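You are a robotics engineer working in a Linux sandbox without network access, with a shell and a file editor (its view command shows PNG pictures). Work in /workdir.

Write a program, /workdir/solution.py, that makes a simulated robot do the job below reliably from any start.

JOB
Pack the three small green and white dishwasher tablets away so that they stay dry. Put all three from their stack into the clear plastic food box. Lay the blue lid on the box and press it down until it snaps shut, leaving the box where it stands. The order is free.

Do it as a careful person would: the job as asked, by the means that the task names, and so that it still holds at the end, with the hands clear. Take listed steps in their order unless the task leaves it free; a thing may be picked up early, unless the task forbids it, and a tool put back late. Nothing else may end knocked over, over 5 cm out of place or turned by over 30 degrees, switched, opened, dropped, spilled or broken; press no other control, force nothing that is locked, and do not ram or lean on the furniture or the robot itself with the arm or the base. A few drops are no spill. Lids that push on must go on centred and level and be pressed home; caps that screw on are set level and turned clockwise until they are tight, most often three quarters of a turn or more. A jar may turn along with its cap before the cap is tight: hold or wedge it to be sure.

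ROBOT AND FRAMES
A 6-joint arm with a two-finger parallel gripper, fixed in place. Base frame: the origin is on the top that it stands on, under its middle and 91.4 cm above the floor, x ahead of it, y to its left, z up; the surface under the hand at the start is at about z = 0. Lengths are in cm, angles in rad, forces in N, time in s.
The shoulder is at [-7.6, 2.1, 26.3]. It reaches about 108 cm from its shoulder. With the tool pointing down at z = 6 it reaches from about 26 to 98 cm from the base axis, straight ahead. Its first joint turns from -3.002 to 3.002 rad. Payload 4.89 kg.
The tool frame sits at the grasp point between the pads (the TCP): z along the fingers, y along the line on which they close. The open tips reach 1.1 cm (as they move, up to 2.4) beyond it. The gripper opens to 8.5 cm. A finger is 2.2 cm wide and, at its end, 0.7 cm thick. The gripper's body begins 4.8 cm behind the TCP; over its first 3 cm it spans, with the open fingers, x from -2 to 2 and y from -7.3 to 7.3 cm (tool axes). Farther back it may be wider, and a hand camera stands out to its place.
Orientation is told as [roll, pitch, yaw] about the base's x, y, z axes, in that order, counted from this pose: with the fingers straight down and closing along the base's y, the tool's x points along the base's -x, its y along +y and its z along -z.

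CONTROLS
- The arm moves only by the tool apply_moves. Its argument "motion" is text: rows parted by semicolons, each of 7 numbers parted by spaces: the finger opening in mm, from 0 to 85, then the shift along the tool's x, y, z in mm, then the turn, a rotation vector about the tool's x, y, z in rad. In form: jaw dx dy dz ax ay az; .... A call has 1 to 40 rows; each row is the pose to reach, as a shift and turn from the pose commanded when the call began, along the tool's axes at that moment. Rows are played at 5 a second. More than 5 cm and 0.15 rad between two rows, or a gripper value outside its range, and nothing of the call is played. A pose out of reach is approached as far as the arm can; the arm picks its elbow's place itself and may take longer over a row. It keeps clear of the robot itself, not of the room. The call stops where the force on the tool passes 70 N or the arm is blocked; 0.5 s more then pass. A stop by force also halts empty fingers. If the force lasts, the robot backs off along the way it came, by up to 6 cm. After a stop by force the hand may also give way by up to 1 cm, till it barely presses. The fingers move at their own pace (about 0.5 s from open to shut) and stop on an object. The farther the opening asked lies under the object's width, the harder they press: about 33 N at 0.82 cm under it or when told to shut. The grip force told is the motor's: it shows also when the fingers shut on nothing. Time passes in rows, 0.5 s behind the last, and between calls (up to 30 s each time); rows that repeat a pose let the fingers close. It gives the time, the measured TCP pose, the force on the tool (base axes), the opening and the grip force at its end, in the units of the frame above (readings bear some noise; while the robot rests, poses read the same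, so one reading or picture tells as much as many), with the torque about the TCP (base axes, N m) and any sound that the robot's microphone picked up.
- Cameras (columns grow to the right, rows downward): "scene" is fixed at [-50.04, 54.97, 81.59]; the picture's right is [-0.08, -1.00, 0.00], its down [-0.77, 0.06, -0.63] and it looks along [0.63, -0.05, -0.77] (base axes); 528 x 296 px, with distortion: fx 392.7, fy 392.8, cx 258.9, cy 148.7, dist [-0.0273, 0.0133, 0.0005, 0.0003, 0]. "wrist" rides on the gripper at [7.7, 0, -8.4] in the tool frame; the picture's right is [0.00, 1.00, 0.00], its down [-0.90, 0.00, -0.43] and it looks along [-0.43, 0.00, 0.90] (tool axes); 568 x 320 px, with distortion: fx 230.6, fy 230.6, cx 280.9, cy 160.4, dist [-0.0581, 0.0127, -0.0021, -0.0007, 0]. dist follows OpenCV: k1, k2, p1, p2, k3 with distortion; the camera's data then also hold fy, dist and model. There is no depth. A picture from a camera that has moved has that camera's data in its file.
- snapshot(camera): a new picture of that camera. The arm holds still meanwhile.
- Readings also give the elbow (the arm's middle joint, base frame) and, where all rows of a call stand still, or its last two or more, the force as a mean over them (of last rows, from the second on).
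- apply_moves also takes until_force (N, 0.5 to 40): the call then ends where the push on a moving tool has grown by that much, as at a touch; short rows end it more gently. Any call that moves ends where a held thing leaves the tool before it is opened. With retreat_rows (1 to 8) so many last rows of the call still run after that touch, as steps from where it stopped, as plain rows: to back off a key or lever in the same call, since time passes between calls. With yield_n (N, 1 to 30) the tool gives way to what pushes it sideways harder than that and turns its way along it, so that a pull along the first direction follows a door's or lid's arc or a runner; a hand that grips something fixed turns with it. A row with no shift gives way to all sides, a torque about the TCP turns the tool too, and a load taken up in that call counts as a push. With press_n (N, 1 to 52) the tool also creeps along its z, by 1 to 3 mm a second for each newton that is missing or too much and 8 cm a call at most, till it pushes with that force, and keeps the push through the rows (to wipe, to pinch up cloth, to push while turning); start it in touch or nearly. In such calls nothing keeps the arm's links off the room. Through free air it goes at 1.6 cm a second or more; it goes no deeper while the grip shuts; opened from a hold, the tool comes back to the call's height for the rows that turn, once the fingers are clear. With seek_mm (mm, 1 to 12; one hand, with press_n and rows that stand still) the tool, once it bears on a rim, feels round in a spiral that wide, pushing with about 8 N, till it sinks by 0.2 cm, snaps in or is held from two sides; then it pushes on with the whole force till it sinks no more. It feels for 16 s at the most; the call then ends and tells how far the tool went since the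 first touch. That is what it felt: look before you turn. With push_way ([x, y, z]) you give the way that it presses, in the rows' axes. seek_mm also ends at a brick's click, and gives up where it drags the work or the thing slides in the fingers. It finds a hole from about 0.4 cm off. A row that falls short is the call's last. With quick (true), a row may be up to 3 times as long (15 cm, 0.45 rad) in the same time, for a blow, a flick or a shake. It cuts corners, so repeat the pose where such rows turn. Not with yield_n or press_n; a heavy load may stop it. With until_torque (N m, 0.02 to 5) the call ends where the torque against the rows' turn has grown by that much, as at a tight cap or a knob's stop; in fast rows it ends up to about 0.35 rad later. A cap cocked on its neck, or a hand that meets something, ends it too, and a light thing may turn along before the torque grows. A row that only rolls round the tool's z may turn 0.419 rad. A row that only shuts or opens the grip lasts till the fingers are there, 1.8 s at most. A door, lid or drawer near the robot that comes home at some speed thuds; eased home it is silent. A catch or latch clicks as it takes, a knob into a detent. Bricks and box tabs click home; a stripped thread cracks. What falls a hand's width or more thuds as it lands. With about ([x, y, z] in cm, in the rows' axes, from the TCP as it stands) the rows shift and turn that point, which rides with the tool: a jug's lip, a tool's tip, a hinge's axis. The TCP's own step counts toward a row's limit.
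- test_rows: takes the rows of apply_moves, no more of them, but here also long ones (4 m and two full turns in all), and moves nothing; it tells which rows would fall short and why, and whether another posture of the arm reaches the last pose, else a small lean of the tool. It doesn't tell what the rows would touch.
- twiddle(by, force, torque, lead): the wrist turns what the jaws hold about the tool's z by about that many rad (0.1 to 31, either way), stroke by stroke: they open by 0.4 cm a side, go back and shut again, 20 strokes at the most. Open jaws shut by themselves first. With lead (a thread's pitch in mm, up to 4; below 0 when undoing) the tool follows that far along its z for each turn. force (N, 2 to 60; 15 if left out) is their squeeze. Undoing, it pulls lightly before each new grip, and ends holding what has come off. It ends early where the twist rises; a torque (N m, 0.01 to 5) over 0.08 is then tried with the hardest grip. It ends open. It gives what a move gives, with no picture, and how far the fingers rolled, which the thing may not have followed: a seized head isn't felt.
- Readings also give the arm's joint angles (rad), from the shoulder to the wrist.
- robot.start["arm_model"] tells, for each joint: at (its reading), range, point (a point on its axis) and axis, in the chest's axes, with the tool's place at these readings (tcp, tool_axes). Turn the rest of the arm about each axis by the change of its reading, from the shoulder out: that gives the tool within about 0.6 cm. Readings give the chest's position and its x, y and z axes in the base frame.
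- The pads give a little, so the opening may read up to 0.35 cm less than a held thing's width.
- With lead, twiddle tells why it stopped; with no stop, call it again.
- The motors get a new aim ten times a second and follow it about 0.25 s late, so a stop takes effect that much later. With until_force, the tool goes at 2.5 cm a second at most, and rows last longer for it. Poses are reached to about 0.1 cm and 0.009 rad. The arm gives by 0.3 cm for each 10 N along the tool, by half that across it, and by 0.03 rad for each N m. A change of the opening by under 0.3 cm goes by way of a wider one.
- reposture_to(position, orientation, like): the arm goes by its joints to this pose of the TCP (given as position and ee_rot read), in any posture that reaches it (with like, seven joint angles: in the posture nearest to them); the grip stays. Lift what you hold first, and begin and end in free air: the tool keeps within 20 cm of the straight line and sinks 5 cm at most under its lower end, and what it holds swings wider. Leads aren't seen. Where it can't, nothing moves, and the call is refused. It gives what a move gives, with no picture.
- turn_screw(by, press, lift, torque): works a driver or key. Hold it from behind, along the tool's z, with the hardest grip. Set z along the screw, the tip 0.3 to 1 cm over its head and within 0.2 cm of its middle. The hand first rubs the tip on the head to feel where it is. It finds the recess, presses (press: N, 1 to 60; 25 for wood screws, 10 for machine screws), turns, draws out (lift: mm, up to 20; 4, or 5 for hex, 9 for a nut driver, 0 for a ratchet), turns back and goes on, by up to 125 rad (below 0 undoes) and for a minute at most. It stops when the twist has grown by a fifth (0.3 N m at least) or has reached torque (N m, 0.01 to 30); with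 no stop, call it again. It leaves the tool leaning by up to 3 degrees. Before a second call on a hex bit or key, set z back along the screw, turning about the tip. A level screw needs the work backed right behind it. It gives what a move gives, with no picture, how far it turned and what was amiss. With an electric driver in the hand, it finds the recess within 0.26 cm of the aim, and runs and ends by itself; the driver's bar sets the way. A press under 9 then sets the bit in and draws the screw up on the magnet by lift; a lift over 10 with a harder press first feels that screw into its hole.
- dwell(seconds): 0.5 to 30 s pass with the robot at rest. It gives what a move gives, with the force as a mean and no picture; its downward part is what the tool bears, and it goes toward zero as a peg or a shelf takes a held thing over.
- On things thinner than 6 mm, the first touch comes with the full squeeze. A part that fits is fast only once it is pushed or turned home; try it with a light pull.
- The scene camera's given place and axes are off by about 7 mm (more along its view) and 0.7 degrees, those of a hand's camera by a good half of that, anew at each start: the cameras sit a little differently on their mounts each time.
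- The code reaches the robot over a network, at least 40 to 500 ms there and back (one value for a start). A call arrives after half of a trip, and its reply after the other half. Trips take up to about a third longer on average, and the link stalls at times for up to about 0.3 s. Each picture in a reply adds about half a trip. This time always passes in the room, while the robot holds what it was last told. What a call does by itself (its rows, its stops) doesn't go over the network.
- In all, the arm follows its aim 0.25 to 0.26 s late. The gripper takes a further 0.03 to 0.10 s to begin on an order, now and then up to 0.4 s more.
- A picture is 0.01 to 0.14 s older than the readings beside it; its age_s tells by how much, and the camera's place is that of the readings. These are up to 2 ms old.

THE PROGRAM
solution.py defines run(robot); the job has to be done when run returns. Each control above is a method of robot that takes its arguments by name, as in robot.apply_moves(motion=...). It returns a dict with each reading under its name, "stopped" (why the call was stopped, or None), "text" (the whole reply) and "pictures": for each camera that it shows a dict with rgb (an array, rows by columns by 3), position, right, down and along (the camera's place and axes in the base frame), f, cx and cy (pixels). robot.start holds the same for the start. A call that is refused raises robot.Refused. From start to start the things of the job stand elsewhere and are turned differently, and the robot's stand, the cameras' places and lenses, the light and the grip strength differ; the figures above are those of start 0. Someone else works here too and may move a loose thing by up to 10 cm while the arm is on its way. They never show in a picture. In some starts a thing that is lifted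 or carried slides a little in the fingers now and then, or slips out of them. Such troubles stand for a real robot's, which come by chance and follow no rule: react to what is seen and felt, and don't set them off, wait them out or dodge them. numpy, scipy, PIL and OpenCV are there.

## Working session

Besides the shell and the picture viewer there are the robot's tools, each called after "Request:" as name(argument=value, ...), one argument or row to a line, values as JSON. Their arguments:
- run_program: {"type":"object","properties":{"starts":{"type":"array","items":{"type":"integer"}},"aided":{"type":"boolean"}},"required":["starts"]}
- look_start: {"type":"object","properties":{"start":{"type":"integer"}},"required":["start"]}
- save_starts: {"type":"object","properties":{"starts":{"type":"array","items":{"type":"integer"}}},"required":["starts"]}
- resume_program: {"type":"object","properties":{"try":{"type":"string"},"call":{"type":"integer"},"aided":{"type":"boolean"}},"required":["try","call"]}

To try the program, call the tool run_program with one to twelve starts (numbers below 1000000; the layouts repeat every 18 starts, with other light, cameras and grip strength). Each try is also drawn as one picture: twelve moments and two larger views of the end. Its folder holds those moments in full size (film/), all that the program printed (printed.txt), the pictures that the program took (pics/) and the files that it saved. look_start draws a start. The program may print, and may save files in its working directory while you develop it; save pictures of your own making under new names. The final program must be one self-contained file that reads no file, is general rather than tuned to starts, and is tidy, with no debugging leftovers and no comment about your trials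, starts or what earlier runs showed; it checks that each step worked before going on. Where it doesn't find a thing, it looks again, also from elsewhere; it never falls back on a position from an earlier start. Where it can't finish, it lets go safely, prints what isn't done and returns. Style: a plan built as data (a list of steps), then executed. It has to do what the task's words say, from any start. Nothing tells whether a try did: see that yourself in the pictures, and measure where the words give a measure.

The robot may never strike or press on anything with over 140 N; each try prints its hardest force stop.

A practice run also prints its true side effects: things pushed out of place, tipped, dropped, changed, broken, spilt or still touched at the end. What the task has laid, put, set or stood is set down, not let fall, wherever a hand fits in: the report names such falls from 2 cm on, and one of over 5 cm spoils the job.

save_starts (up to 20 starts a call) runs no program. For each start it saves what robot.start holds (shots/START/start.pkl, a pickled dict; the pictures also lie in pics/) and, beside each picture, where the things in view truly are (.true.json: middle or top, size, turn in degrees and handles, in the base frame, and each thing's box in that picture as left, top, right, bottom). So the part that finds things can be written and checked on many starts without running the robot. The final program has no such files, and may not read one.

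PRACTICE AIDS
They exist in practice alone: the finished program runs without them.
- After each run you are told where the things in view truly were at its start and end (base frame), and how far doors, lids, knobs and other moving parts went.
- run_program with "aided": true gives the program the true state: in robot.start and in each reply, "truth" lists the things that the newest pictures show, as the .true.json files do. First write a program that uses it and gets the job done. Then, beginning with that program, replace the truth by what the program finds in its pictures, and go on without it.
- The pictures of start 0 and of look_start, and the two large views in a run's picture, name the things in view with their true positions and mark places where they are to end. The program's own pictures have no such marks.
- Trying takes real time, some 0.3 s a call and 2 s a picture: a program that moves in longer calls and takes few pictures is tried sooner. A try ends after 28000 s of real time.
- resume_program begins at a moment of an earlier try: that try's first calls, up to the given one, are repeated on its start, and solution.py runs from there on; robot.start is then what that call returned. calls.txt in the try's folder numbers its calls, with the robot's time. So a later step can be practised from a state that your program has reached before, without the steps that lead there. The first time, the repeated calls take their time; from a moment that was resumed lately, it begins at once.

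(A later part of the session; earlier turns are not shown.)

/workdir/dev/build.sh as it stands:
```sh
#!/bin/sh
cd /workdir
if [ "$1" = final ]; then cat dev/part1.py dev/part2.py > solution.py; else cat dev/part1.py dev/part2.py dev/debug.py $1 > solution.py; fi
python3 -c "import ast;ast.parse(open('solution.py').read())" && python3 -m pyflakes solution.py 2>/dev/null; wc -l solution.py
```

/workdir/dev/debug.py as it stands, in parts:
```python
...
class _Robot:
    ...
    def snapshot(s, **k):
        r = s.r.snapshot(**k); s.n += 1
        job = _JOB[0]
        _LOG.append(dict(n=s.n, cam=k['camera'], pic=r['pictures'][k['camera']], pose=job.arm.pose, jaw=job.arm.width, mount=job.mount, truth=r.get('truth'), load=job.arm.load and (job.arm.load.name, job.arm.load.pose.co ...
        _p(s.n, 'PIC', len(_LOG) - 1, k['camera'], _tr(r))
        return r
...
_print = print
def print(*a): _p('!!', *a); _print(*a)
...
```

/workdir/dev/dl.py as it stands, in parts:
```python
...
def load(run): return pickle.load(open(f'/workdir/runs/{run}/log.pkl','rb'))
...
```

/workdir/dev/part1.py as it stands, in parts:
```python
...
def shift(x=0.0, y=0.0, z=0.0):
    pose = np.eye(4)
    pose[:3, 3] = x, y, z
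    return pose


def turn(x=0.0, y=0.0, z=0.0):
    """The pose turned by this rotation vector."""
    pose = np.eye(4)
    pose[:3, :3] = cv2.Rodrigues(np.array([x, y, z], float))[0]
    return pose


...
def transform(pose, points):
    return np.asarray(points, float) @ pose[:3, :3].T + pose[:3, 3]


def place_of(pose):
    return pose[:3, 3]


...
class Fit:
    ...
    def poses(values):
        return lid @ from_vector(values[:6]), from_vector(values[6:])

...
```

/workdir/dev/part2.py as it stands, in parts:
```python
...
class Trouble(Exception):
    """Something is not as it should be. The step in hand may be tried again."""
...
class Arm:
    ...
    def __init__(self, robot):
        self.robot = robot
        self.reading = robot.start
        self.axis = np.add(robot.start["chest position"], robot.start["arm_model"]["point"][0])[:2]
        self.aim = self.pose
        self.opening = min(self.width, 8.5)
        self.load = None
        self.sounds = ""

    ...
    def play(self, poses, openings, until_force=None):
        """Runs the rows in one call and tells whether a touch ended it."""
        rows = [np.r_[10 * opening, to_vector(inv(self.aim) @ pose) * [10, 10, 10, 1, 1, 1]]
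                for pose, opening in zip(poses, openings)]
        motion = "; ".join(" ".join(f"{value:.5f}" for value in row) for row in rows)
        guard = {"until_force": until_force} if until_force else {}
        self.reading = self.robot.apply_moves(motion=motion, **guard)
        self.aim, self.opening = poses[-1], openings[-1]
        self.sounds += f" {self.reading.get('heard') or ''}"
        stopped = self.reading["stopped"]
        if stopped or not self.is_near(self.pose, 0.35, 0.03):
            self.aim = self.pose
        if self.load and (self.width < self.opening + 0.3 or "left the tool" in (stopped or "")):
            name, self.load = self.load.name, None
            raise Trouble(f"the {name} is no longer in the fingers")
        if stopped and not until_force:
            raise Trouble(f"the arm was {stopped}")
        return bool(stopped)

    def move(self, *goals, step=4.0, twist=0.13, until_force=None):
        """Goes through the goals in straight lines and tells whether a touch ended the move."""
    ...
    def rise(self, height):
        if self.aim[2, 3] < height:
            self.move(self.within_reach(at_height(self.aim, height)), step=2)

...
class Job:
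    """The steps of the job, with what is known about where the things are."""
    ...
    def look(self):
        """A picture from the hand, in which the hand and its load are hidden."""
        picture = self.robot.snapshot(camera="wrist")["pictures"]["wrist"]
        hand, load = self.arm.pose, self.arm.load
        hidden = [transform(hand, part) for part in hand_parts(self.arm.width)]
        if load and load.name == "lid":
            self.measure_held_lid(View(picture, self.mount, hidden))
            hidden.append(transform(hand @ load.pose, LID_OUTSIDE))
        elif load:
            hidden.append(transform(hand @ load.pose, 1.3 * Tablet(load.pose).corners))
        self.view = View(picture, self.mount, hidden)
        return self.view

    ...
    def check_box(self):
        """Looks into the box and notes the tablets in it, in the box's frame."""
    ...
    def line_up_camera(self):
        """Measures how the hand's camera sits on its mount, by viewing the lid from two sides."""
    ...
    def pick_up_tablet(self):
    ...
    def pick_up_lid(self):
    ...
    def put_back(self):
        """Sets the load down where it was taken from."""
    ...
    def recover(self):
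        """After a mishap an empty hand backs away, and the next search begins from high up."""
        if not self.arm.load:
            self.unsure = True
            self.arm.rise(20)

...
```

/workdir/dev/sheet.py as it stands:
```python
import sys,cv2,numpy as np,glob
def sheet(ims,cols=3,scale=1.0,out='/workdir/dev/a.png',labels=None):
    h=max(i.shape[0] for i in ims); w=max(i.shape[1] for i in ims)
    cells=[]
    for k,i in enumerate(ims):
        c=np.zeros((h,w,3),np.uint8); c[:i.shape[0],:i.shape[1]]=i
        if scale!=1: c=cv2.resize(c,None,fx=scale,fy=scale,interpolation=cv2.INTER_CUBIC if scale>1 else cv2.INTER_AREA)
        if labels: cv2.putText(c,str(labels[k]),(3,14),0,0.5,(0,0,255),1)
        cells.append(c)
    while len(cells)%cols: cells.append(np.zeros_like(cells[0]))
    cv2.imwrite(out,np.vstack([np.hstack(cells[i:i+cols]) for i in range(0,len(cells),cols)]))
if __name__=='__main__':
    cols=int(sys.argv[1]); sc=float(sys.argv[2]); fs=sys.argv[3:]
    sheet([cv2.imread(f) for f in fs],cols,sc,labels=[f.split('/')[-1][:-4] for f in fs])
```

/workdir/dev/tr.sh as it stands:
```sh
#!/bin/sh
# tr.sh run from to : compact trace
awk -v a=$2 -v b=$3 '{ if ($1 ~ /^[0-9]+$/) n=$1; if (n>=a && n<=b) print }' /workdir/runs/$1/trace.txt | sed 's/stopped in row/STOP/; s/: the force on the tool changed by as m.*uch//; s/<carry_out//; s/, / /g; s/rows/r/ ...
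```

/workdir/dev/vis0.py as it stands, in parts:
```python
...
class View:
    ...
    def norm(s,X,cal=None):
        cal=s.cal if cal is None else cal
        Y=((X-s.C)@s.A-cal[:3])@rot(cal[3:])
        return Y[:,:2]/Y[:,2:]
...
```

```bash
cd /workdir && dev/tr.sh 012_start3 50 70 190; echo; dev/tr.sh 012_start4 50 66 190
```

```text
50 t97 move<travel<locate 3 r  [2.95 66.25 12.47] [-0.002 0.002 1.386] [-0.4 -1.3 0.7] 3.12 0.0  
51 PIC 14 wrist dish [6.0 61.2 1.2] -101.0 t0 | dish [-1.9 62.8 1.2] -101.0 t0 | dish [4.0 40.0 0.8] -90.0 t0 | food [2.1 62.0 3.0] -11.0 t0 | lid [4.0 83.0 1.8] -90.0 t0
     see_box (2.07 61.94 -0.00 y-10.7 t0.0)
     check_box ['(4.08 -0.11 1.19 y89.6 t0.0)' '(-4.00 0.01 1.28 y-89.8 t0.0)']
52 t99 set_opening<pick_up_tablet<pack_tablet 3 r  [2.95 66.24 12.47] [-0.002 0.0 1.386] [-0.8 -0.3 0.9] 4.2 0.0  
53 t102 move<travel<locate 9 r  [4.04 39.93 10.24] [-0.006 0.002 1.567] [0.4 -0.1 0.6] 4.2 0.0  
54 PIC 15 wrist dish [6.0 61.2 1.2] -101.0 t0 | dish [-1.9 62.8 1.2] -101.0 t0 | dish [4.0 40.0 0.8] -90.0 t0 | food [2.1 62.0 3.0] -11.0 t0 | lid [4.0 83.0 1.8] -90.0 t0
     see_box None
     see_tablet ['(4.00 39.87 0.93 y89.9 t0.0)(3.6 2.6 1.6)']
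55 t105 move<pick_up_tablet<pack_tablet 2 r  [4.04 39.82 10.25] [-0.006 0.002 1.567] [-0.4 -0.2 0.5] 4.2 0.1  
56 t106 settle<pick_up_tablet<pack_tablet 1 r  [3.95 39.86 10.22] [0.003 0.002 1.567] [-0.8 -1.0 0.5] 4.2 0.0  
57 t110 move<pick_up_tablet<pack_tablet 19 r 3 [3.87 39.85 2.88] [0.003 0.002 1.567] [0.8 -0.4 -0.4] 4.2 0.1  
58 t112 grasp<pick_up_tablet<pack_tablet 4 r  [3.87 39.85 2.89] [0.003 0.002 1.567] [0.4 0.3 -0.7] 1.92 0.1  
59 t114 set_opening<grasp<pick_up_tablet 3 r  [3.87 39.85 2.89] [0.003 0.002 1.567] [0.2 1.0 0.4] 2.9 0.0  
!! While trying to put tablet 3 of 3 into the box: the fingers closed to 1.9 cm not on the tablet.
60 t117 move<rise<recover 10 r  [3.99 39.85 20.05] [0.003 0.002 1.567] [-1.2 -0.4 -0.5] 2.93 0.1  
61 t120 move<travel<locate 13 r  [0.73 61.8 22.08] [-0.003 0.002 0.059] [-0.7 -0.4 0.3] 2.93 0.0  
62 PIC 16 wrist dish [6.0 61.2 1.2] -101.0 t0 | dish [-1.9 62.8 1.2] -101.0 t0 | dish [6.8 34.4 0.8] -84.0 t0 | food [2.1 62.0 3.0] -11.0 t0 | lid [4.0 83.0 1.8] -90.0 t0
     see_box (2.02 61.96 -0.00 y-10.7 t0.0)
63 t124 move<travel<locate 12 r  [2.81 66.39 12.51] [0.002 0.005 1.384] [0.2 0.0 0.1] 2.93 0.0  
64 PIC 17 wrist dish [6.0 61.2 1.2] -101.0 t0 | dish [-1.9 62.8 1.2] -101.0 t0 | dish [6.8 34.4 0.8] -84.0 t0 | food [2.1 62.0 3.0] -11.0 t0 | lid [4.0 83.0 1.8] -90.0 t0
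     see_box (2.07 61.95 -0.00 y-10.7 t0.0)
     check_box ['(4.06 -0.10 1.33 y89.8 t0.0)' '(-4.00 0.01 1.33 y90.0 t0.0)']
65 t126 set_opening<pick_up_tablet<pack_tablet 3 r  [2.81 66.39 12.51] [0.002 0.003 1.382] [-0.1 0.6 -0.6] 4.19 0.1  
66 t129 move<travel<locate 9 r  [3.98 39.83 10.14] [0.0 0.001 1.567] [-0.1 -0.1 0.0] 4.19 0.1  
67 PIC 18 wrist dish [6.0 61.2 1.2] -101.0 t0 | dish [-1.9 62.8 1.2] -101.0 t0 | dish [6.8 34.4 0.8] -84.0 t0 | food [2.1 62.0 3.0] -11.0 t0 | lid [4.0 83.0 1.8] -90.0 t0
     see_box None
     see_tablet ['(6.78 34.28 0.99 y-84.4 t0.0)(3.6 2.6 1.6)']
68 t132 move<travel<locate 5 r  [6.77 34.24 10.14] [0.003 0.004 1.67] [0.3 0.5 -0.1] 4.19 0.1  
69 PIC 19 wrist dish [6.0 61.2 1.2] -101.0 t0 | dish [-1.9 62.8 1.2] -101.0 t0 | dish [6.8 34.4 0.8] -84.0 t0 | food [2.1 62.0 3.0] -11.0 t0
     see_box None
     see_tablet ['(6.81 34.28 0.89 y-84.6 t0.0)(3.6 2.6 1.6)']
70 t135 move<pick_up_tablet<pack_tablet 2 r  [6.77 34.24 10.14] [0.004 0.004 1.662] [0.2 0.5 0.0] 4.19 0.0  

50 t80 move<travel<locate 3 r  [4.66 65.98 12.57] [0.0 0.002 1.039] [-0.7 -0.7 0.3] 3.16 0.0  
51 PIC 14 wrist dish [6.0 60.2 1.2] -120.0 t0 | dish [-1.1 64.3 1.2] -121.0 t0 | dish [4.0 40.0 0.8] -90.0 t0 | food [2.3 62.2 3.0] -30.0 t0 | lid [4.0 83.0 1.8] -90.0 t0
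     see_box (2.41 62.19 -0.00 y-30.5 t0.0)
     check_box ['(-4.13 -0.04 1.32 y-90.0 t0.0)' '(3.98 -0.03 1.33 y89.4 t0.0)']
52 t82 set_opening<pick_up_tablet<pack_tablet 3 r  [4.67 65.98 12.57] [0.0 0.002 1.039] [-0.5 -0.3 -0.1] 4.24 0.1  
53 t84 move<travel<locate 9 r  [4.05 39.86 10.18] [0.003 -0.002 1.567] [0.1 0.1 0.6] 4.24 0.0  
54 PIC 15 wrist dish [6.0 60.2 1.2] -120.0 t0 | dish [-1.1 64.3 1.2] -121.0 t0 | dish [4.0 40.0 0.8] -90.0 t0 | food [2.3 62.2 3.0] -30.0 t0 | lid [4.0 83.0 1.8] -90.0 t0
     see_box None
     see_tablet ['(4.08 39.93 0.93 y89.5 t0.0)(3.6 2.6 1.6)']
55 t86 move<pick_up_tablet<pack_tablet 2 r  [4.05 39.87 10.18] [0.003 0.0 1.567] [0.5 -1.2 -0.4] 4.24 0.1  
56 t90 move<pick_up_tablet<pack_tablet 19 r 3 [4.05 39.86 2.78] [0.003 0.0 1.567] [0.0 -0.7 -0.2] 4.24 0.0  
57 t92 grasp<pick_up_tablet<pack_tablet 4 r  [4.04 39.87 2.78] [0.003 0.0 1.567] [-0.5 0.1 0.2] 1.88 0.1  
58 t93 set_opening<grasp<pick_up_tablet 3 r  [4.04 39.86 2.78] [0.003 0.0 1.567] [0.2 0.2 -0.5] 2.81 0.1  
!! While trying to put tablet 3 of 3 into the box: the fingers closed to 1.9 cm not on the tablet.
59 t96 move<rise<recover 10 r  [4.05 39.89 19.87] [0.003 0.0 1.567] [0.2 -0.3 0.4] 2.81 0.0  
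60 t99 move<travel<locate 13 r  [1.07 62.14 22.01] [-0.003 0.002 0.061] [0.6 0.0 -1.2] 2.81 0.1  
61 PIC 16 wrist dish [6.0 60.2 1.2] -120.0 t0 | dish [-1.1 64.3 1.2] -121.0 t0 | dish [-1.2 44.7 0.8] -86.0 t0 | food [2.3 62.2 3.0] -30.0 t0 | lid [4.0 83.0 1.8] -90.0 t0
     see_box (2.35 62.15 -0.00 y-30.7 t0.0)
62 t102 move<travel<locate 9 r  [4.61 66.01 12.52] [0.003 -0.002 1.037] [-0.3 0.2 0.2] 2.81 0.1  
63 PIC 17 wrist dish [6.0 60.2 1.2] -120.0 t0 | dish [-1.1 64.3 1.2] -121.0 t0 | dish [-1.2 44.7 0.8] -86.0 t0 | food [2.3 62.2 3.0] -30.0 t0 | lid [4.0 83.0 1.8] -90.0 t0
     see_box (2.37 62.21 -0.00 y-30.5 t0.0)
     check_box ['(-4.14 -0.06 1.31 y89.8 t0.0)' '(3.97 -0.06 1.34 y89.6 t0.0)']
64 t103 set_opening<pick_up_tablet<pack_tablet 3 r  [4.61 66.0 12.51] [0.004 -0.002 1.035] [-0.7 -0.3 0.3] 4.24 0.2  
65 t106 move<travel<locate 9 r  [3.93 39.98 10.14] [0.002 0.002 1.56] [-0.2 0.5 0.1] 4.24 0.0  
66 PIC 18 wrist dish [6.0 60.2 1.2] -120.0 t0 | dish [-1.1 64.3 1.2] -121.0 t0 | dish [-1.2 44.7 0.8] -86.0 t0 | food [2.3 62.2 3.0] -30.0 t0 | lid [4.0 83.0 1.8] -90.0 t0
     see_box None
     see_tablet []
```

```bash
cd /workdir && dev/tr.sh 012_start4 84 190 400 | sed 's/dish \[[^|]*| //g' | cut -c1-170 | grep -v 'travel\|rise\|set_open'
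```

```text
85 PIC 22 wrist food [2.3 62.2 3.0] -30.0 t0 | lid [4.0 83.0 1.8] -90.0 t0
     see_lid (4.07 82.98 1.90 y89.8 t0.0)
86 t146 move<pick_up_lid<lay_lid 2 r  [-0.21 82.98 10.07] [-0.002 0.002 1.56] [0.3 0.5 0.4] 2.56 0.1  
87 t149 move<pick_up_lid<lay_lid 13 r 3 [-0.13 83.01 4.96] [-0.002 0.002 1.56] [-0.4 -0.6 0.2] 2.56 0.1  
88 t150 settle<pick_up_lid<lay_lid 1 r  [-0.23 82.97 5.09] [-0.002 0.002 1.569] [-0.5 0.2 0.6] 2.56 0.1  
89 t151 move<pick_up_lid<lay_lid 2 r  [-0.23 82.97 4.76] [-0.002 0.002 1.569] [0.1 0.0 0.4] 2.56 0.1  
90 t152 grasp<pick_up_lid<lay_lid 4 r  [-0.23 82.97 4.75] [-0.002 0.002 1.569] [-0.7 0.9 -0.6] 1.21 21.2  
91 t155 move<lift_lid<pick_up_lid 10 r  [-0.21 82.88 12.88] [-0.002 0.002 1.569] [-0.2 -0.2 0.5] 0.0 17.3  
!! While trying to lay the lid on the box: the lid is no longer in the fingers.
!! While trying to lay the lid on the box: the arm was STOP 2: the held thing left the tool; the commanded pose is now the measured one.
96 PIC 23 wrist food [2.3 62.2 3.0] -30.0 t0 | lid [2.1 82.3 1.8] -95.0 t0
     see_lid (2.08 82.29 1.90 y84.7 t0.0)
98 PIC 24 wrist food [2.3 62.2 3.0] -30.0 t0 | lid [2.1 82.3 1.8] -95.0 t0
     see_lid (2.13 82.32 1.90 y84.7 t0.0)
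100 PIC 25 wrist food [2.3 62.2 3.0] -30.0 t0 | lid [2.1 82.3 1.8] -95.0 t0
     see_lid (2.11 82.29 1.90 y84.6 t0.0)
101 t168 move<pick_up_lid<lay_lid 2 r  [-2.12 82.56 10.06] [0.002 0.0 1.477] [0.5 0.0 -1.4] 2.61 0.0  
102 t172 move<pick_up_lid<lay_lid 13 r 3 [-2.19 82.63 4.86] [0.002 0.0 1.477] [0.2 0.7 0.2] 2.61 0.1  
103 t172 settle<pick_up_lid<lay_lid 1 r  [-2.18 82.65 4.97] [0.002 0.0 1.477] [-0.5 0.0 -0.2] 2.61 0.0  
104 t173 settle<pick_up_lid<lay_lid 1 r  [-2.18 82.66 5.11] [0.002 0.0 1.477] [0.0 0.7 -0.6] 2.61 0.2  
105 t174 settle<pick_up_lid<lay_lid 1 r  [-2.1 82.7 4.98] [0.002 0.0 1.477] [-0.2 -0.1 0.1] 2.61 0.0  
106 t175 move<pick_up_lid<lay_lid 2 r  [-2.13 82.79 4.73] [0.002 0.0 1.477] [0.5 -0.6 -1.2] 2.61 0.1  
107 t176 settle<pick_up_lid<lay_lid 1 r  [-2.16 82.65 4.74] [-0.005 0.005 1.476] [0.4 -0.2 0.6] 2.61 0.1  
108 t177 settle<pick_up_lid<lay_lid 1 r  [-2.15 82.66 4.74] [0.002 0.0 1.477] [0.0 0.5 0.7] 2.61 0.1  
109 t178 grasp<pick_up_lid<lay_lid 4 r  [-2.16 82.66 4.74] [0.001 0.0 1.478] [0.0 -0.1 0.2] 1.22 20.9  
110 t181 move<lift_lid<pick_up_lid 10 r  [-2.12 82.68 12.94] [0.002 0.0 1.477] [-0.7 0.7 -0.4] 1.22 20.6  
!! While trying to lay the lid on the box: the lid is no longer in the fingers.
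115 PIC 26 wrist food [2.3 62.2 3.0] -30.0 t0 | lid [7.5 73.5 1.8] -48.0 t0
     see_lid (7.50 73.48 1.90 y-48.2 t0.0)
118 PIC 27 wrist food [2.3 62.2 3.0] -30.0 t0 | lid [7.5 73.5 1.8] -48.0 t0
     see_lid (7.55 73.48 1.90 y-48.2 t0.0)
121 PIC 28 wrist food [2.3 62.2 3.0] -30.0 t0 | lid [7.5 73.5 1.8] -48.0 t0
     see_lid (7.55 73.55 1.90 y-48.2 t0.0)
122 t204 move<pick_up_lid<lay_lid 2 r  [10.84 76.39 10.11] [0.002 0.005 2.295] [-0.2 -0.4 -0.4] 2.61 0.1  
123 t207 move<pick_up_lid<lay_lid 13 r 3 [10.75 76.3 4.92] [0.002 0.005 2.295] [0.4 0.1 -0.1] 2.61 0.0  
124 t208 settle<pick_up_lid<lay_lid 1 r  [10.66 76.37 5.01] [0.002 -0.004 2.295] [0.4 0.1 0.1] 2.61 0.1  
125 t209 settle<pick_up_lid<lay_lid 1 r  [10.86 76.39 5.0] [0.002 0.005 2.304] [-1.0 0.2 1.3] 2.61 0.0  
126 t210 settle<pick_up_lid<lay_lid 1 r  [10.78 76.48 5.1] [0.002 -0.003 2.304] [-0.3 0.0 -0.2] 2.61 0.1  
127 t211 move<pick_up_lid<lay_lid 2 r  [10.81 76.47 4.86] [0.002 -0.003 2.304] [-0.6 0.2 -0.4] 2.61 0.1  
128 t211 settle<pick_up_lid<lay_lid 1 r  [10.72 76.42 4.74] [0.002 -0.004 2.295] [-0.5 0.0 0.7] 2.61 0.1  
129 t212 settle<pick_up_lid<lay_lid 1 r  [10.76 76.41 4.75] [-0.007 0.005 2.295] [0.0 0.0 -0.5] 2.61 0.1  
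130 t213 settle<pick_up_lid<lay_lid 1 r  [10.75 76.41 4.74] [0.002 -0.003 2.304] [-0.1 0.2 -0.2] 2.61 0.1  
131 t214 grasp<pick_up_lid<lay_lid 4 r  [10.76 76.41 4.75] [0.002 -0.005 2.304] [-0.2 -0.4 0.1] 1.19 20.9  
132 t216 move<lift_lid<pick_up_lid 10 r  [10.76 76.4 9.8] [0.0 -0.005 2.304] [0.4 -0.4 0.4] 0.0 16.9 STOP 7: the held thing left the tool; the commande 
!! While trying to lay the lid on the box: the lid is no longer in the fingers.
136 PIC 29 wrist food [2.3 62.2 3.0] -30.0 t0 | lid [7.6 73.6 1.8] -48.0 t0
     see_lid (7.61 73.63 1.90 y-48.9 t0.0)
138 PIC 30 wrist food [2.3 62.2 3.0] -30.0 t0 | lid [7.6 73.6 1.8] -48.0 t0
     see_lid (7.66 73.67 1.90 y-48.8 t0.0)
139 t226 move<pick_up_lid<lay_lid 2 r  [10.8 76.49 10.25] [0.001 -0.002 2.29] [-0.6 0.1 0.0] 2.6 0.1  
140 t229 move<pick_up_lid<lay_lid 13 r 3 [10.9 76.53 4.95] [0.001 -0.002 2.29] [1.0 0.0 -0.2] 2.6 0.1  
141 t230 settle<pick_up_lid<lay_lid 1 r  [10.81 76.46 5.06] [0.001 -0.002 2.29] [0.7 -0.6 -0.2] 2.6 0.0  
142 t230 settle<pick_up_lid<lay_lid 1 r  [10.89 76.5 5.01] [0.001 -0.002 2.29] [-0.1 0.3 0.2] 2.6 0.0  
143 t231 move<pick_up_lid<lay_lid 2 r  [10.79 76.52 4.72] [0.001 -0.002 2.29] [0.6 -0.1 0.0] 2.6 0.0  
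144 t232 settle<pick_up_lid<lay_lid 1 r  [10.87 76.45 4.73] [0.001 -0.002 2.29] [-0.2 0.5 -0.7] 2.6 0.1  
145 t234 grasp<pick_up_lid<lay_lid 4 r  [10.94 76.52 4.77] [0.002 0.007 2.29] [-0.1 0.3 1.0] 1.2 20.6  
146 t236 move<lift_lid<pick_up_lid 10 r  [10.94 76.44 12.93] [0.003 0.007 2.29] [0.7 -0.2 0.0] 0.02 16.9  
!! While trying to lay the lid on the box: the lid is no longer in the fingers.
!! While trying to lay the lid on the box: the arm was STOP 1: the held thing left the tool; the commanded pose is now the measured one.
151 PIC 31 wrist food [2.3 62.2 3.0] -30.0 t0 | lid [8.9 75.4 1.8] -55.0 t0
     see_lid (8.91 75.40 1.90 y-55.9 t0.0)
153 PIC 32 wrist food [2.3 62.2 3.0] -30.0 t0 | lid [8.9 75.4 1.8] -55.0 t0
     see_lid (8.94 75.41 1.90 y-55.8 t0.0)
154 t246 move<pick_up_lid<lay_lid 2 r  [5.33 72.88 10.1] [0.002 0.0 2.166] [0.1 -0.4 0.3] 2.59 0.1  
155 t249 move<pick_up_lid<lay_lid 13 r 3 [5.43 72.99 4.87] [0.002 0.0 2.166] [0.0 -0.3 -1.2] 2.59 0.0  
156 t250 settle<pick_up_lid<lay_lid 1 r  [5.44 72.96 5.06] [0.002 0.0 2.166] [0.8 0.3 -0.1] 2.59 0.1  
157 t251 move<pick_up_lid<lay_lid 2 r  [5.36 72.89 4.85] [0.002 0.0 2.166] [0.3 0.2 -0.3] 2.59 0.1  
158 t252 settle<pick_up_lid<lay_lid 1 r  [5.34 72.98 4.72] [0.002 0.0 2.175] [-0.4 0.3 0.7] 2.59 0.1  
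159 t252 settle<pick_up_lid<lay_lid 1 r  [5.39 73.04 4.72] [0.002 0.0 2.166] [-0.5 0.3 -1.1] 2.59 0.2  
160 t253 settle<pick_up_lid<lay_lid 1 r  [5.41 72.92 4.71] [-0.007 0.0 2.166] [-0.4 0.5 0.1] 2.59 0.1  
161 t255 grasp<pick_up_lid<lay_lid 4 r  [5.43 72.93 4.72] [-0.007 0.0 2.166] [-0.2 0.6 0.2] 1.19 20.7  
162 t257 move<lift_lid<pick_up_lid 10 r  [5.34 73.0 12.91] [-0.007 0.0 2.166] [0.5 0.2 0.2] 1.19 21.2  
!! While trying to lay the lid on the box: the lid is no longer in the fingers.
167 PIC 33 wrist food [2.3 62.2 3.0] -30.0 t0 | lid [5.5 69.0 4.1] -28.0 t135
     see_lid (5.34 68.57 3.11 y-27.8 t12.8)
169 PIC 34 wrist food [2.3 62.2 3.0] -30.0 t0 | lid [5.5 69.0 4.1] -28.0 t135
     see_lid (5.44 69.08 4.00 y-27.9 t39.8)
171 PIC 35 wrist food [2.3 62.2 3.0] -30.0 t0 | lid [5.5 69.0 4.1] -28.0 t135
     see_lid (5.53 68.56 4.86 y-27.6 t0.0)
174 PIC 36 wrist food [2.3 62.2 3.0] -30.0 t0 | lid [5.5 69.0 4.1] -28.0 t135
     see_lid (4.96 68.31 2.48 y-27.9 t9.0)
175 t277 move<pick_up_lid<lay_lid 3 r  [7.47 73.2 10.24] [-0.157 -0.005 -0.49] [0.4 0.3 -0.3] 2.63 0.0  
176 t280 move<pick_up_lid<lay_lid 14 r 3 [7.14 72.55 4.91] [-0.157 -0.005 -0.49] [-0.5 -0.3 0.3] 2.63 0.1  
177 t281 move<pick_up_lid<lay_lid 2 r  [7.06 72.49 4.62] [-0.157 -0.005 -0.49] [0.5 0.1 -0.3] 2.63 0.0  
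178 t282 settle<pick_up_lid<lay_lid 1 r  [7.12 72.39 4.62] [-0.157 -0.005 -0.49] [0.6 0.0 -0.3] 2.63 0.0  
179 t283 settle<pick_up_lid<lay_lid 1 r  [7.21 72.48 4.61] [-0.157 -0.005 -0.482] [-0.1 1.0 0.5] 2.63 0.1  
180 t284 settle<pick_up_lid<lay_lid 1 r  [7.14 72.57 4.62] [-0.157 -0.005 -0.491] [-0.3 0.6 -0.1] 2.63 0.1  
181 t285 grasp<pick_up_lid<lay_lid 4 r  [7.13 72.56 4.61] [-0.157 -0.005 -0.491] [0.3 -0.1 -0.2] 0.0 17.1  
!! While trying to lay the lid on the box: the fingers closed to 0.0 cm not on the lid.
!! Not done: lay the lid on the box; press the lid until it snaps shut
```

```bash
cd /workdir/dev && cat > t9.py <<'EOF'
from dl import *
for run in sys.argv[1:]:
    L=load(run); out=[]
    for l in L:
        if l['load'] and l['truth']:
            name='lid' if l['load'][0]=='lid' else 'dishwasher tablet'
            ts=[t for t in l['truth'] if t['name']==name and 'centre' in t]
            if not ts: continue
            t=min(ts,key=lambda t:norm(np.array(t['centre'])-l['pose'][:3,3]))
            rel=transform(inv(l['pose']),t['centre'])
            out.append('%s#%d %s t%s'%(name[:3],l['n'],np.round(rel-(l['load'][1][:3,3] if name!='lid' else 0),2),t['tilt']))
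    print(run,' | '.join(out))
EOF
python3 t9.py 011_start0 012_start{1,2,3,4,5,6}; grep -h 'grasp<' ../runs/012_start*/trace.txt | awk '{print $(NF-1),$NF}' | tr '\n' ';'; python3 dl.py 012_start4 33 34 35 36
```

```text
011_start0 dis#48 [-0.04  0.06  0.03] t0 | dis#67 [-0.08 -0.01  0.05] t0 | dis#86 [-0.15 -0.04 -0.07] t2 | lid#103 [-0.09 -4.27  2.86] t0 | lid#113 [-0.05 -4.33  2.86] t0
012_start1 dis#28 [ 0.02  0.   -0.05] t0 | dis#45 [-0.04  0.05 -0.04] t0 | dis#62 [-0.09  0.03  0.19] t1 | lid#81 [-0.09 -4.26  2.88] t1 | lid#92 [ 0.02 -4.26  2.84] t0
012_start2 dis#27 [ 0.05  0.03 -0.04] t0 | dis#45 [-0.01 -0.13  0.  ] t0 | dis#64 [ 0.   -0.05 -0.01] t0 | lid#101 [0.15 4.32 2.92] t0 | lid#112 [0.16 4.24 2.98] t1
012_start3 dis#27 [-0.14 -0.    0.06] t0 | dis#43 [-0.04 -0.    0.05] t0 | dis#76 [-0.11  0.08 -0.02] t1 | lid#96 [-0.08 -4.26  2.92] t0 | lid#104 [-0.06 -4.24  2.97] t1
012_start4 dis#27 [-0.11 -0.04  0.27] t0 | dis#44 [-0.01 -0.04  0.03] t0 | dis#76 [-0.04  0.05 -0.02] t0
012_start5 dis#28 [ 0.03 -0.   -0.01] t0 | dis#46 [-0.04 -0.12 -0.02] t0 | dis#64 [-0.07 -0.03 -0.05] t0 | lid#84 [-0.07  4.3   2.94] t1 | lid#95 [-0.12  4.28  2.9 ] t0
012_start6 dis#29 [ 0.04  0.12 -0.01] t0 | dis#49 [-0.    0.08 -0.01] t0 | dis#68 [ 0.05 -0.03  0.06] t1 | lid#89 [0.03 4.26 2.94] t1 | lid#100 [0.03 4.33 2.9 ] t0
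2.6 23.5;2.64 23.6;2.62 23.2;1.18 30.1;2.6 26.5;2.6 26.6;2.58 26.6;1.21 27.7;1.22 27.3;2.59 26.2;2.61 25.6;1.92 0.1;2.9 0.0;2.61 25.5;1.18 32.5;2.66 20.6;2.6 20.3;1.88 0.1;2.81 0.1;2.58 20.5;1.21 21.2;1.22 20.9;1.19 20.9;1.2 20.6;1.19 20.7;0.0 17.1;0.98 0.2;2.59 16.0;2.66 15.7;2.6 16.0;1.2 19.8;2.6 23.4;2.61 23.6;2.62 23.5;1.19 29.7;
```

View /workdir/dev/a.png

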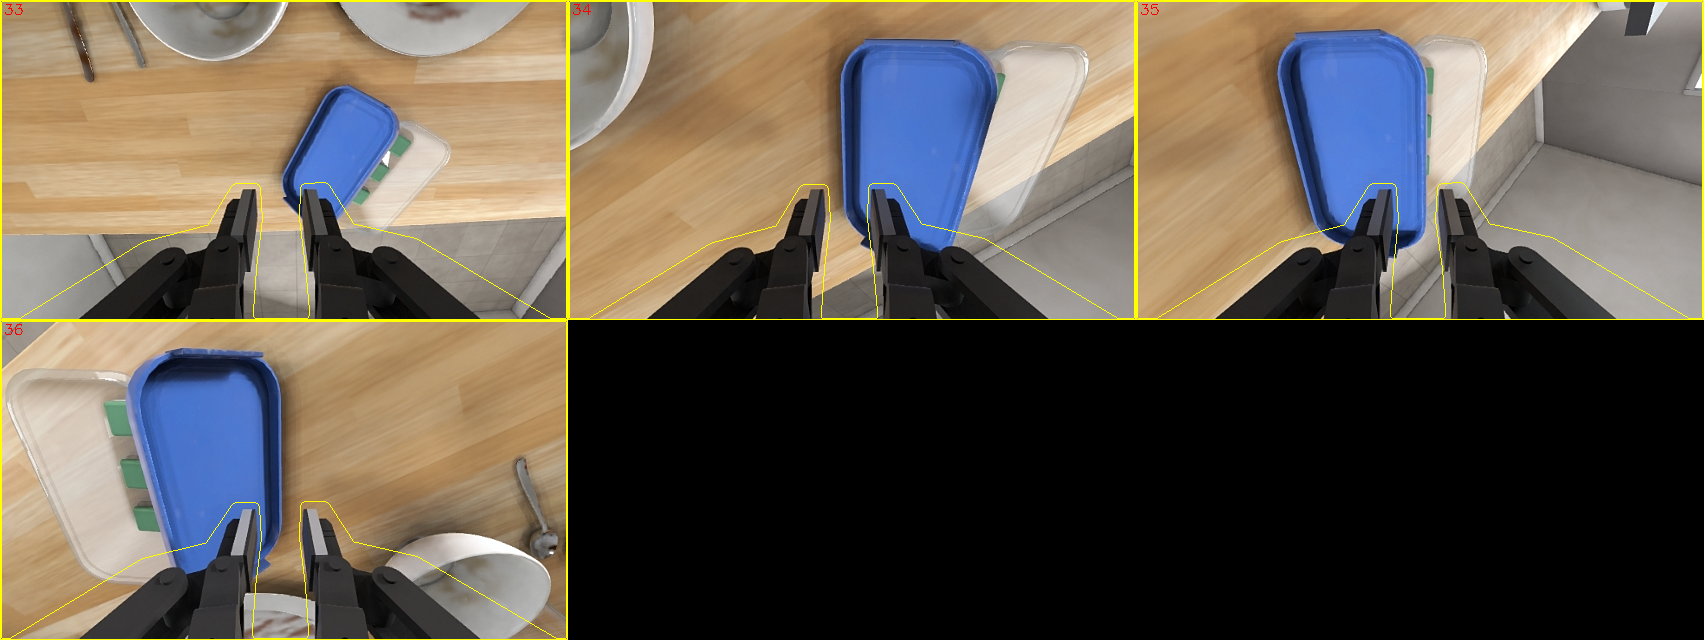

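```bash
cd /workdir && cat > dev/x1.py <<'EOF'


def _exp(robot):
    job = Job(robot); arm = job.arm
    job.box = shift(2.3, 62.2) @ turn(z=np.radians(-30)); job.lid = shift(4, 83, 1.9) @ turn(z=np.pi / 2)
    job.mount = pickle.load(open('/workdir/runs/012_start4/log.pkl', 'rb'))[-1]['mount'] if False else np.eye(4)
    job.line_up_camera()
    for trial in range(3):
        job.lift_lid = lambda: None
        try:
            job.pick_up_lid()
            job.look()
            arm.move(shift(z=1.0) @ arm.aim, step=1)
            for k in range(4):
                job.look(); arm.move(arm.aim)
            arm.move(shift(z=3.0) @ arm.aim, step=1)
            for k in range(4):
                job.look(); arm.move(arm.aim)
            arm.move(shift(z=4.0) @ arm.aim, step=1)
            for k in range(4):
                job.look(); arm.move(arm.aim)
            job.put_back()
        except Trouble as t:
            print(t)
            try: arm.rise(14)
            except Trouble: arm.rise(14)
_run = _exp
EOF
dev/build.sh dev/x1.py
```

```text
1175 solution.py
```

Request:
resume_program(
  try="012_start4",
  call=84,
  aided=true,
)

```text
start 4: the program ran to its end; ended at 267 s after 126 calls; force stops 0; side effects: none; picture: runs/013_start4/film.png
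truly, at the start (base frame, cm): dishwasher tablet middle [4.0, 40.0, 4.0], turned -90.0 degrees; food box top [2.3, 62.2, 0.4], turned -30.0 degrees; dishwasher tablet middle [4.0, 40.0, 2.4], turned -90.0 degrees; dishwasher tablet middle [4.0, 40.0, 0.8], turned -90.0 degrees; food box middle [2.3, 62.2, 3.0], turned -30.0 degrees; dish brush middle [19.5, 27.0, 2.0], turned -87.0 degrees
truly, at the end (base frame, cm): dishwasher tablet middle [6.2, 60.0, 1.2], turned -121.0 degrees; food box top [2.3, 62.2, 0.4], turned -30.0 degrees; dishwasher tablet middle [-1.7, 64.6, 1.2], turned -119.0 degrees; dishwasher tablet middle [2.3, 62.3, 1.2], turned -121.0 degrees; food box middle [2.3, 62.2, 3.0], turned -30.0 degrees; lid middle [2.0, 82.3, 1.8], turned -95.0 degrees; dishwasher power button middle [-6.3, 70.8, -14.3], slid to -0.0 (shut 0.0, open 0.2); cereal bowl middle [25.0, 81.0, 3.4], turned -90.0 degrees; dishwasher program dial middle [-7.2, 64.8, -13.7], turned to 0.0 degrees (shut 0.0, open 240.0); teaspoon middle [24.0, 93.0, 0.7], turned 7.0 degrees; fork middle [25.5, 98.5, 1.1], turned -6.0 degrees; dinner plate middle [29.5, 58.5, 1.3], turned -90.0 degrees; end drawer middle [11.4, 112.5, -15.4], slid to 0.0 (shut 0.0, open 42.0); tumbler middle [41.0, 75.0, 4.6], turned -90.0 degrees
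truly, parts that move: dishwasher program dial turns from 0 (shut) to 240 (open) degrees: 0 at the start, 0 to 0 on the way, 0 at the end; dishwasher power button slides from 0 (shut) to 2 (open) mm: -0 at the start, -0 to -0 on the way, -0 at the end; end drawer slides from 0 (shut) to 420 (open) mm: 0 at the start, 0 to 0 on the way, 0 at the end; dial turns from 0 (shut) to 355 (open) degrees: 0 at the start, 0 to 0 on the way, 0 at the end; top drawer slides from 0 (shut) to 420 (open) mm: 0 at the start, 0 to 0 on the way, 0 at the end; kettle switch turns from 0 (shut) to 14 (open) degrees: 0 at the start, 0 to 0 on the way, 0 at the end; kitchen scale tare button slides from 0 (shut) to 2 (open) mm: -0 at the start, -0 to -0 on the way, -0 at the end
the lid is no longer in the fingers
```

```bash
cd /workdir && dev/tr.sh 013_start4 10 190 400 | sed 's/dish \[[^|]*| //g' | cut -c1-130 | grep -v 'travel\|set_open\|settle\|PIC\|pick_up' | sed 's/measure_held_lid//; s/move<_exp<run//' | awk '/^ /{printf "%s\n",$0; next} {printf "\n%s ",$0}' | grep -v '^$' | cut -c1-180
```

```text
     see_lid (4.06 82.98 1.90 y89.9 t0.0)
      ([0.028 -4.348 -2.883 0.023 -0.017 3.135] '(4.15 83.01 1.86 y89.4 t0.9)')
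20 t173  2 r  [-0.21 82.97 5.75] [0.001 -0.004 1.566] [0.2 0.5 0.5] 1.19 20.9         ([0.043 -4.371 -2.872 0.023 -0.019 3.135] '(4.16 83.00 2.87 y89.4 t1.0)')
22 t174  2 r  [-0.21 82.97 5.74] [0.001 -0.004 1.566] [0.1 0.8 -0.8] 1.19 20.7         ([0.029 -4.37 -2.875 0.022 -0.017 3.135] '(4.16 82.99 2.86 y89.4 t0.9)')
24 t175  2 r  [-0.21 82.97 5.74] [0.001 -0.004 1.566] [0.0 -0.5 -1.1] 1.19 20.7         ([0.028 -4.369 -2.875 0.022 -0.017 3.135] '(4.16 82.99 2.86 y89.3 t0.9)')
26 t176  2 r  [-0.21 82.97 5.74] [0.001 -0.004 1.566] [0.0 -0.4 -1.1] 1.19 20.4         ([0.027 -4.369 -2.877 0.022 -0.016 3.135] '(4.16 82.99 2.86 y89.3 t0.9)')
28 t177  2 r  [-0.21 82.97 5.74] [0.001 -0.004 1.566] [0.3 0.0 0.0] 1.19 21.1   
29 t178  4 r  [-0.24 82.96 8.8] [0.001 -0.004 1.566] [0.1 -0.3 -0.1] 1.19 20.9         ([0.025 -4.393 -2.896 0.018 -0.014 3.136] '(4.15 82.98 5.90 y89.4 t0.7)')
31 t180  2 r  [-0.24 82.96 8.8] [0.001 -0.004 1.566] [0.3 -0.4 -0.7] 1.19 21.0         ([0.025 -4.392 -2.896 0.017 -0.013 3.136] '(4.15 82.98 5.90 y89.4 t0.7)')
33 t181  2 r  [-0.23 82.96 8.8] [0.001 -0.004 1.566] [-0.1 0.1 -0.2] 1.19 20.2         ([0.025 -4.383 -2.895 0.017 -0.013 3.136] '(4.15 82.98 5.90 y89.4 t0.7)')
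35 t182  2 r  [-0.23 82.96 8.8] [0.001 -0.004 1.566] [-0.2 -0.2 -0.2] 1.19 20.9         ([0.023 -4.382 -2.897 0.017 -0.013 3.136] '(4.15 82.97 5.90 y89.4 t0.7)')
37 t183  2 r  [-0.24 82.96 8.8] [0.001 -0.004 1.566] [-0.5 -0.1 -0.4] 1.19 20.7   
38 t184  5 r  [-0.2 82.99 12.79] [0.0 -0.004 1.566] [0.2 0.0 -0.2] 0.0 18.0   
!! the lid is no longer in the fingers 
39 t185 move<rise<_exp 2 r  [-0.2 83.02 12.95] [0.0 -0.005 1.566] [0.1 -0.8 1.2] 0.0 17.5 STOP 2: the held thing left the tool; th 
40 t186 move<rise<_exp 2 r  [-0.16 82.98 13.93] [0.0 -0.004 1.566] [-0.9 -0.4 -0.8] 0.0 17.0        see_lid (1.86 82.38 1.90 y85.0 t0.0)
     see_lid (1.87 82.38 1.90 y84.9 t0.0)
      ([-0.002 -4.363 -2.896 0.014 -0.009 3.132] '(1.92 82.38 1.83 y84.5 t0.6)')
53 t200  2 r  [-2.33 82.79 5.74] [0.002 -0.002 1.485] [-0.3 -1.0 -0.6] 1.2 20.9         ([0.035 -4.357 -2.86 0.017 -0.023 3.13] '(2.01 82.46 2.87 y84.4 t1.1)')
55 t201  2 r  [-2.33 82.78 5.73] [0.002 -0.002 1.485] [0.6 -0.2 -1.1] 1.2 20.9         ([0.046 -4.356 -2.864 0.017 -0.022 3.131] '(2.01 82.46 2.86 y84.5 t1.1)')
57 t202  2 r  [-2.33 82.78 5.73] [0.002 -0.002 1.485] [-0.1 -0.9 -0.6] 1.2 20.7         ([0.048 -4.358 -2.862 0.018 -0.024 3.131] '(2.01 82.46 2.86 y84.5 t1.1)')
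59 t203  2 r  [-2.33 82.78 5.73] [0.002 -0.002 1.485] [0.0 1.2 -1.0] 1.2 20.5         ([0.05 -4.358 -2.862 0.018 -0.025 3.131] '(2.01 82.46 2.86 y84.5 t1.2)')
61 t204  2 r  [-2.33 82.78 5.73] [0.002 -0.002 1.485] [0.9 -0.3 1.2] 1.2 21.1   
62 t206  4 r  [-2.38 82.67 8.77] [0.002 -0.002 1.485] [-0.4 0.6 -0.3] 1.2 20.8         ([0.019 -4.378 -2.87 0.019 -0.023 3.132] '(1.98 82.32 5.89 y84.5 t1.1)')
64 t207  2 r  [-2.37 82.68 8.78] [0.002 -0.002 1.485] [-0.1 0.8 -0.4] 1.2 20.8         ([0.016 -4.369 -2.896 0.014 -0.012 3.135] '(1.98 82.33 5.87 y84.7 t0.7)')
66 t208  2 r  [-2.37 82.68 8.78] [0.002 -0.002 1.485] [0.6 0.1 0.0] 1.2 20.9         ([0.019 -4.368 -2.895 0.015 -0.012 3.135] '(1.98 82.33 5.88 y84.7 t0.7)')
68 t209  2 r  [-2.37 82.68 8.78] [0.002 -0.002 1.485] [0.8 -0.5 -0.5] 1.2 20.9         ([0.02 -4.369 -2.897 0.015 -0.012 3.135] '(1.98 82.33 5.87 y84.7 t0.7)')
70 t210  2 r  [-2.37 82.68 8.78] [0.002 -0.002 1.485] [0.8 0.0 -0.3] 1.2 21.0   
71 t212  5 r  [-2.39 82.73 12.65] [0.002 -0.002 1.485] [0.5 -0.5 -0.2] 1.2 21.1         ([0.022 -4.349 -3.091 0.014 -0.073 3.136] '(1.94 82.39 9.55 y84.8 t2.8)')
73 t213  2 r  [-2.39 82.73 12.65] [0.002 -0.002 1.485] [0.4 0.6 -0.3] 1.2 20.5         ([0.026 -4.348 -3.089 0.013 -0.073 3.136] '(1.94 82.39 9.55 y84.8 t2.8)')
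75 t214  2 r  [-2.39 82.73 12.65] [0.002 -0.002 1.485] [0.2 -0.3 0.1] 1.2 21.4         ([0.026 -4.358 -3.089 0.013 -0.073 3.137] '(1.95 82.39 9.55 y84.8 t2.8)')
77 t215  2 r  [-2.39 82.73 12.65] [0.002 -0.002 1.485] [-0.6 -1.2 0.6] 1.2 20.7         ([0.026 -4.358 -3.089 0.013 -0.073 3.137] '(1.95 82.39 9.55 y84.8 t2.8)')
79 t216  2 r  [-2.39 82.73 12.65] [0.002 -0.002 1.485] [0.0 0.0 -0.7] 1.2 20.6   
81 t221 move<put_back<_exp 18 r 2 [-2.42 82.75 5.8] [0.002 -0.002 1.485] [0.2 -0.2 0.3] 1.2 20.5   
82 t224 move<put_back<_exp 13 r 1.5 [-2.38 82.7 5.0] [0.0 -0.002 1.485] [-0.3 0.8 0.2] 1.2 21.0 STOP 9 a  
83 t226 release<put_back<_exp 6 r  [-2.38 82.69 4.99] [0.002 -0.002 1.485] [-0.1 0.2 0.0] 1.67 0.0   
84 t227 move<put_back<_exp 6 r  [-2.41 82.69 11.12] [0.0 -0.002 1.485] [0.1 0.1 -0.3] 1.67 0.1        see_lid (1.87 82.33 1.90 y85.0 t0.0)
      ([0.147 -4.387 -2.847 0.018 -0.012 3.134] '(2.01 82.35 1.88 y84.7 t0.8)')
95 t239  2 r  [-2.35 82.65 5.77] [0.002 -0.002 1.485] [-0.2 0.5 -0.7] 1.19 20.7         ([0.159 -4.372 -2.844 0.02 -0.02 3.133] '(2.01 82.44 2.92 y84.6 t1.1)')
97 t240  2 r  [-2.36 82.65 5.83] [0.002 -0.002 1.485] [0.4 -0.5 -1.6] 1.19 20.7         ([0.151 -4.373 -2.834 0.02 -0.02 3.133] '(2.00 82.43 2.99 y84.6 t1.0)')
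99 t242  2 r  [-2.36 82.65 5.83] [0.002 -0.002 1.485] [0.6 0.4 -0.3] 1.19 20.2         ([0.151 -4.371 -2.836 0.019 -0.019 3.133] '(2.00 82.43 2.99 y84.6 t1.0)')
101 t243  2 r  [-2.36 82.65 5.83] [0.002 -0.002 1.485] [0.2 -0.7 0.4] 1.19 20.8         ([0.153 -4.373 -2.834 0.02 -0.02 3.133] '(2.00 82.43 2.99 y84.6 t1.1)')
103 t244  2 r  [-2.36 82.65 5.83] [0.002 -0.002 1.485] [1.0 -0.2 0.1] 1.19 20.6   
104 t245  4 r  [-2.45 82.71 8.8] [0.002 -0.002 1.485] [0.2 0.3 -0.3] 1.19 21.0         ([0.202 -4.369 -2.845 0.02 -0.021 3.133] '(1.92 82.54 5.95 y84.6 t1.1)')
106 t246  2 r  [-2.45 82.72 8.8] [0.002 -0.002 1.485] [-0.1 0.4 0.6] 1.19 20.3         ([0.195 -4.37 -2.853 0.02 -0.021 3.133] '(1.92 82.55 5.94 y84.6 t1.1)')
108 t247  2 r  [-2.45 82.72 8.8] [0.002 -0.002 1.485] [0.2 0.0 -0.3] 1.19 20.4         ([0.194 -4.369 -2.852 0.02 -0.022 3.133] '(1.91 82.55 5.94 y84.6 t1.1)')
110 t248  2 r  [-2.45 82.72 8.8] [0.002 -0.002 1.485] [0.5 0.5 -0.4] 1.19 20.8         ([0.196 -4.37 -2.852 0.021 -0.022 3.133] '(1.92 82.55 5.94 y84.6 t1.1)')
112 t249  2 r  [-2.45 82.72 8.8] [0.002 -0.002 1.485] [-0.6 0.6 0.4] 1.19 21.1   
113 t251  5 r  [-2.28 82.59 12.74] [0.002 -0.002 1.485] [0.1 0.7 -0.1] 1.19 20.4         ([0.173 -4.374 -2.866 0.021 -0.021 3.133] '(2.09 82.39 9.87 y84.6 t1.1)')
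115 t252  2 r  [-2.28 82.59 12.72] [0.002 -0.002 1.485] [0.0 1.0 -0.1] 1.19 20.9         ([0.174 -4.374 -2.864 0.02 -0.021 3.133] '(2.09 82.39 9.85 y84.6 t1.1)')
117 t253  2 r  [-2.28 82.6 12.73] [0.002 -0.002 1.485] [0.6 0.1 -0.4] 1.19 20.8         ([0.165 -4.376 -2.874 0.021 -0.022 3.133] '(2.09 82.40 9.85 y84.6 t1.1)')
119 t254  2 r  [-2.28 82.59 12.72] [0.002 -0.002 1.485] [0.4 0.1 -0.3] 1.19 20.9         ([0.174 -4.374 -2.865 0.021 -0.022 3.133] '(2.09 82.40 9.85 y84.6 t1.1)')
121 t255  2 r  [-2.28 82.59 12.73] [0.002 -0.002 1.485] [0.0 -0.7 0.5] 1.19 21.2   
123 t260 move<put_back<_exp 18 r 2 [-2.25 82.51 5.69] [0.002 -0.002 1.485] [0.5 1.0 -0.2] 1.19 20.4   
124 t263 move<put_back<_exp 13 r 1.5 [-2.26 82.53 4.92] [0.0 -0.002 1.485] [-0.4 0.1 0.3] 1.19 20.7 STOP 10   
125 t265 release<put_back<_exp 6 r  [-2.26 82.53 4.91] [0.002 -0.002 1.485] [0.3 -0.6 -0.1] 1.64 0.1   
126 t267 move<put_back<_exp 6 r  [-2.28 82.51 10.92] [0.0 -0.002 1.485] [0.2 -0.3 -0.8] 1.64 0.1   
```

```bash
cd /workdir && python3 - <<'EOF'
s=open('dev/part2.py').read()
s=s.replace('''        if self.load and (self.width < self.opening + 0.3 or "left the tool" in (stopped or "")):
            name, self.load = self.load.name, None
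            raise Trouble(f"the {name} is no longer in the fingers")
        if stopped and not until_force:
            raise Trouble(f"the arm was {stopped}")
''','''        lost = "left the tool" in (stopped or "")
        if self.load and (lost or self.width < self.opening + 0.3):
            self.dropped, self.load = self.load, None
            raise Trouble(f"the {self.dropped.name} is no longer in the fingers")
        if lost:
            return self.move(poses[-1], until_force=until_force)
        if stopped and not until_force:
            raise Trouble(f"the arm was {stopped}")
''')
s=s.replace('''        self.load = None
        self.sounds''','''        self.load = self.dropped = None
        self.sounds''')
open('dev/part2.py','w').write(s)
EOF
cat > dev/x2.py <<'EOF'


def _truth(job, name):
    r = job.robot.snapshot(camera='wrist')
    ts = [t for t in r['truth'] if t['name'] == name and 'centre' in t and t.get('yaw') is not None]
    return min(ts, key=lambda t: norm(np.array(t['centre']) - place_of(job.arm.pose)))
def _exp(robot):
    job = Job(robot); arm = job.arm
    job.line_up_camera(); job.check_box()
    for trial in range(10):
        out = []
        try:
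            job.pick_up_tablet()
            def rel():
                t = _truth(job, 'dishwasher tablet'); out.append('%s t%s' % (np.round(transform(inv(arm.pose), t['centre']) - place_of(arm.load.pose), 2), t['tilt']))
            rel()
            p = arm.aim
            arm.move(shift(y=8) @ p); rel()
            arm.move(p); rel()
            arm.move(shift(y=8) @ p); rel()
            arm.move(p); rel()
            job.put_back()
        except Trouble as t:
            out.append(str(t)); job.recover()
        _print(trial, ' '.join(out))
_run = _exp
EOF
dev/build.sh dev/x2.py
```

```text
1177 solution.py
```

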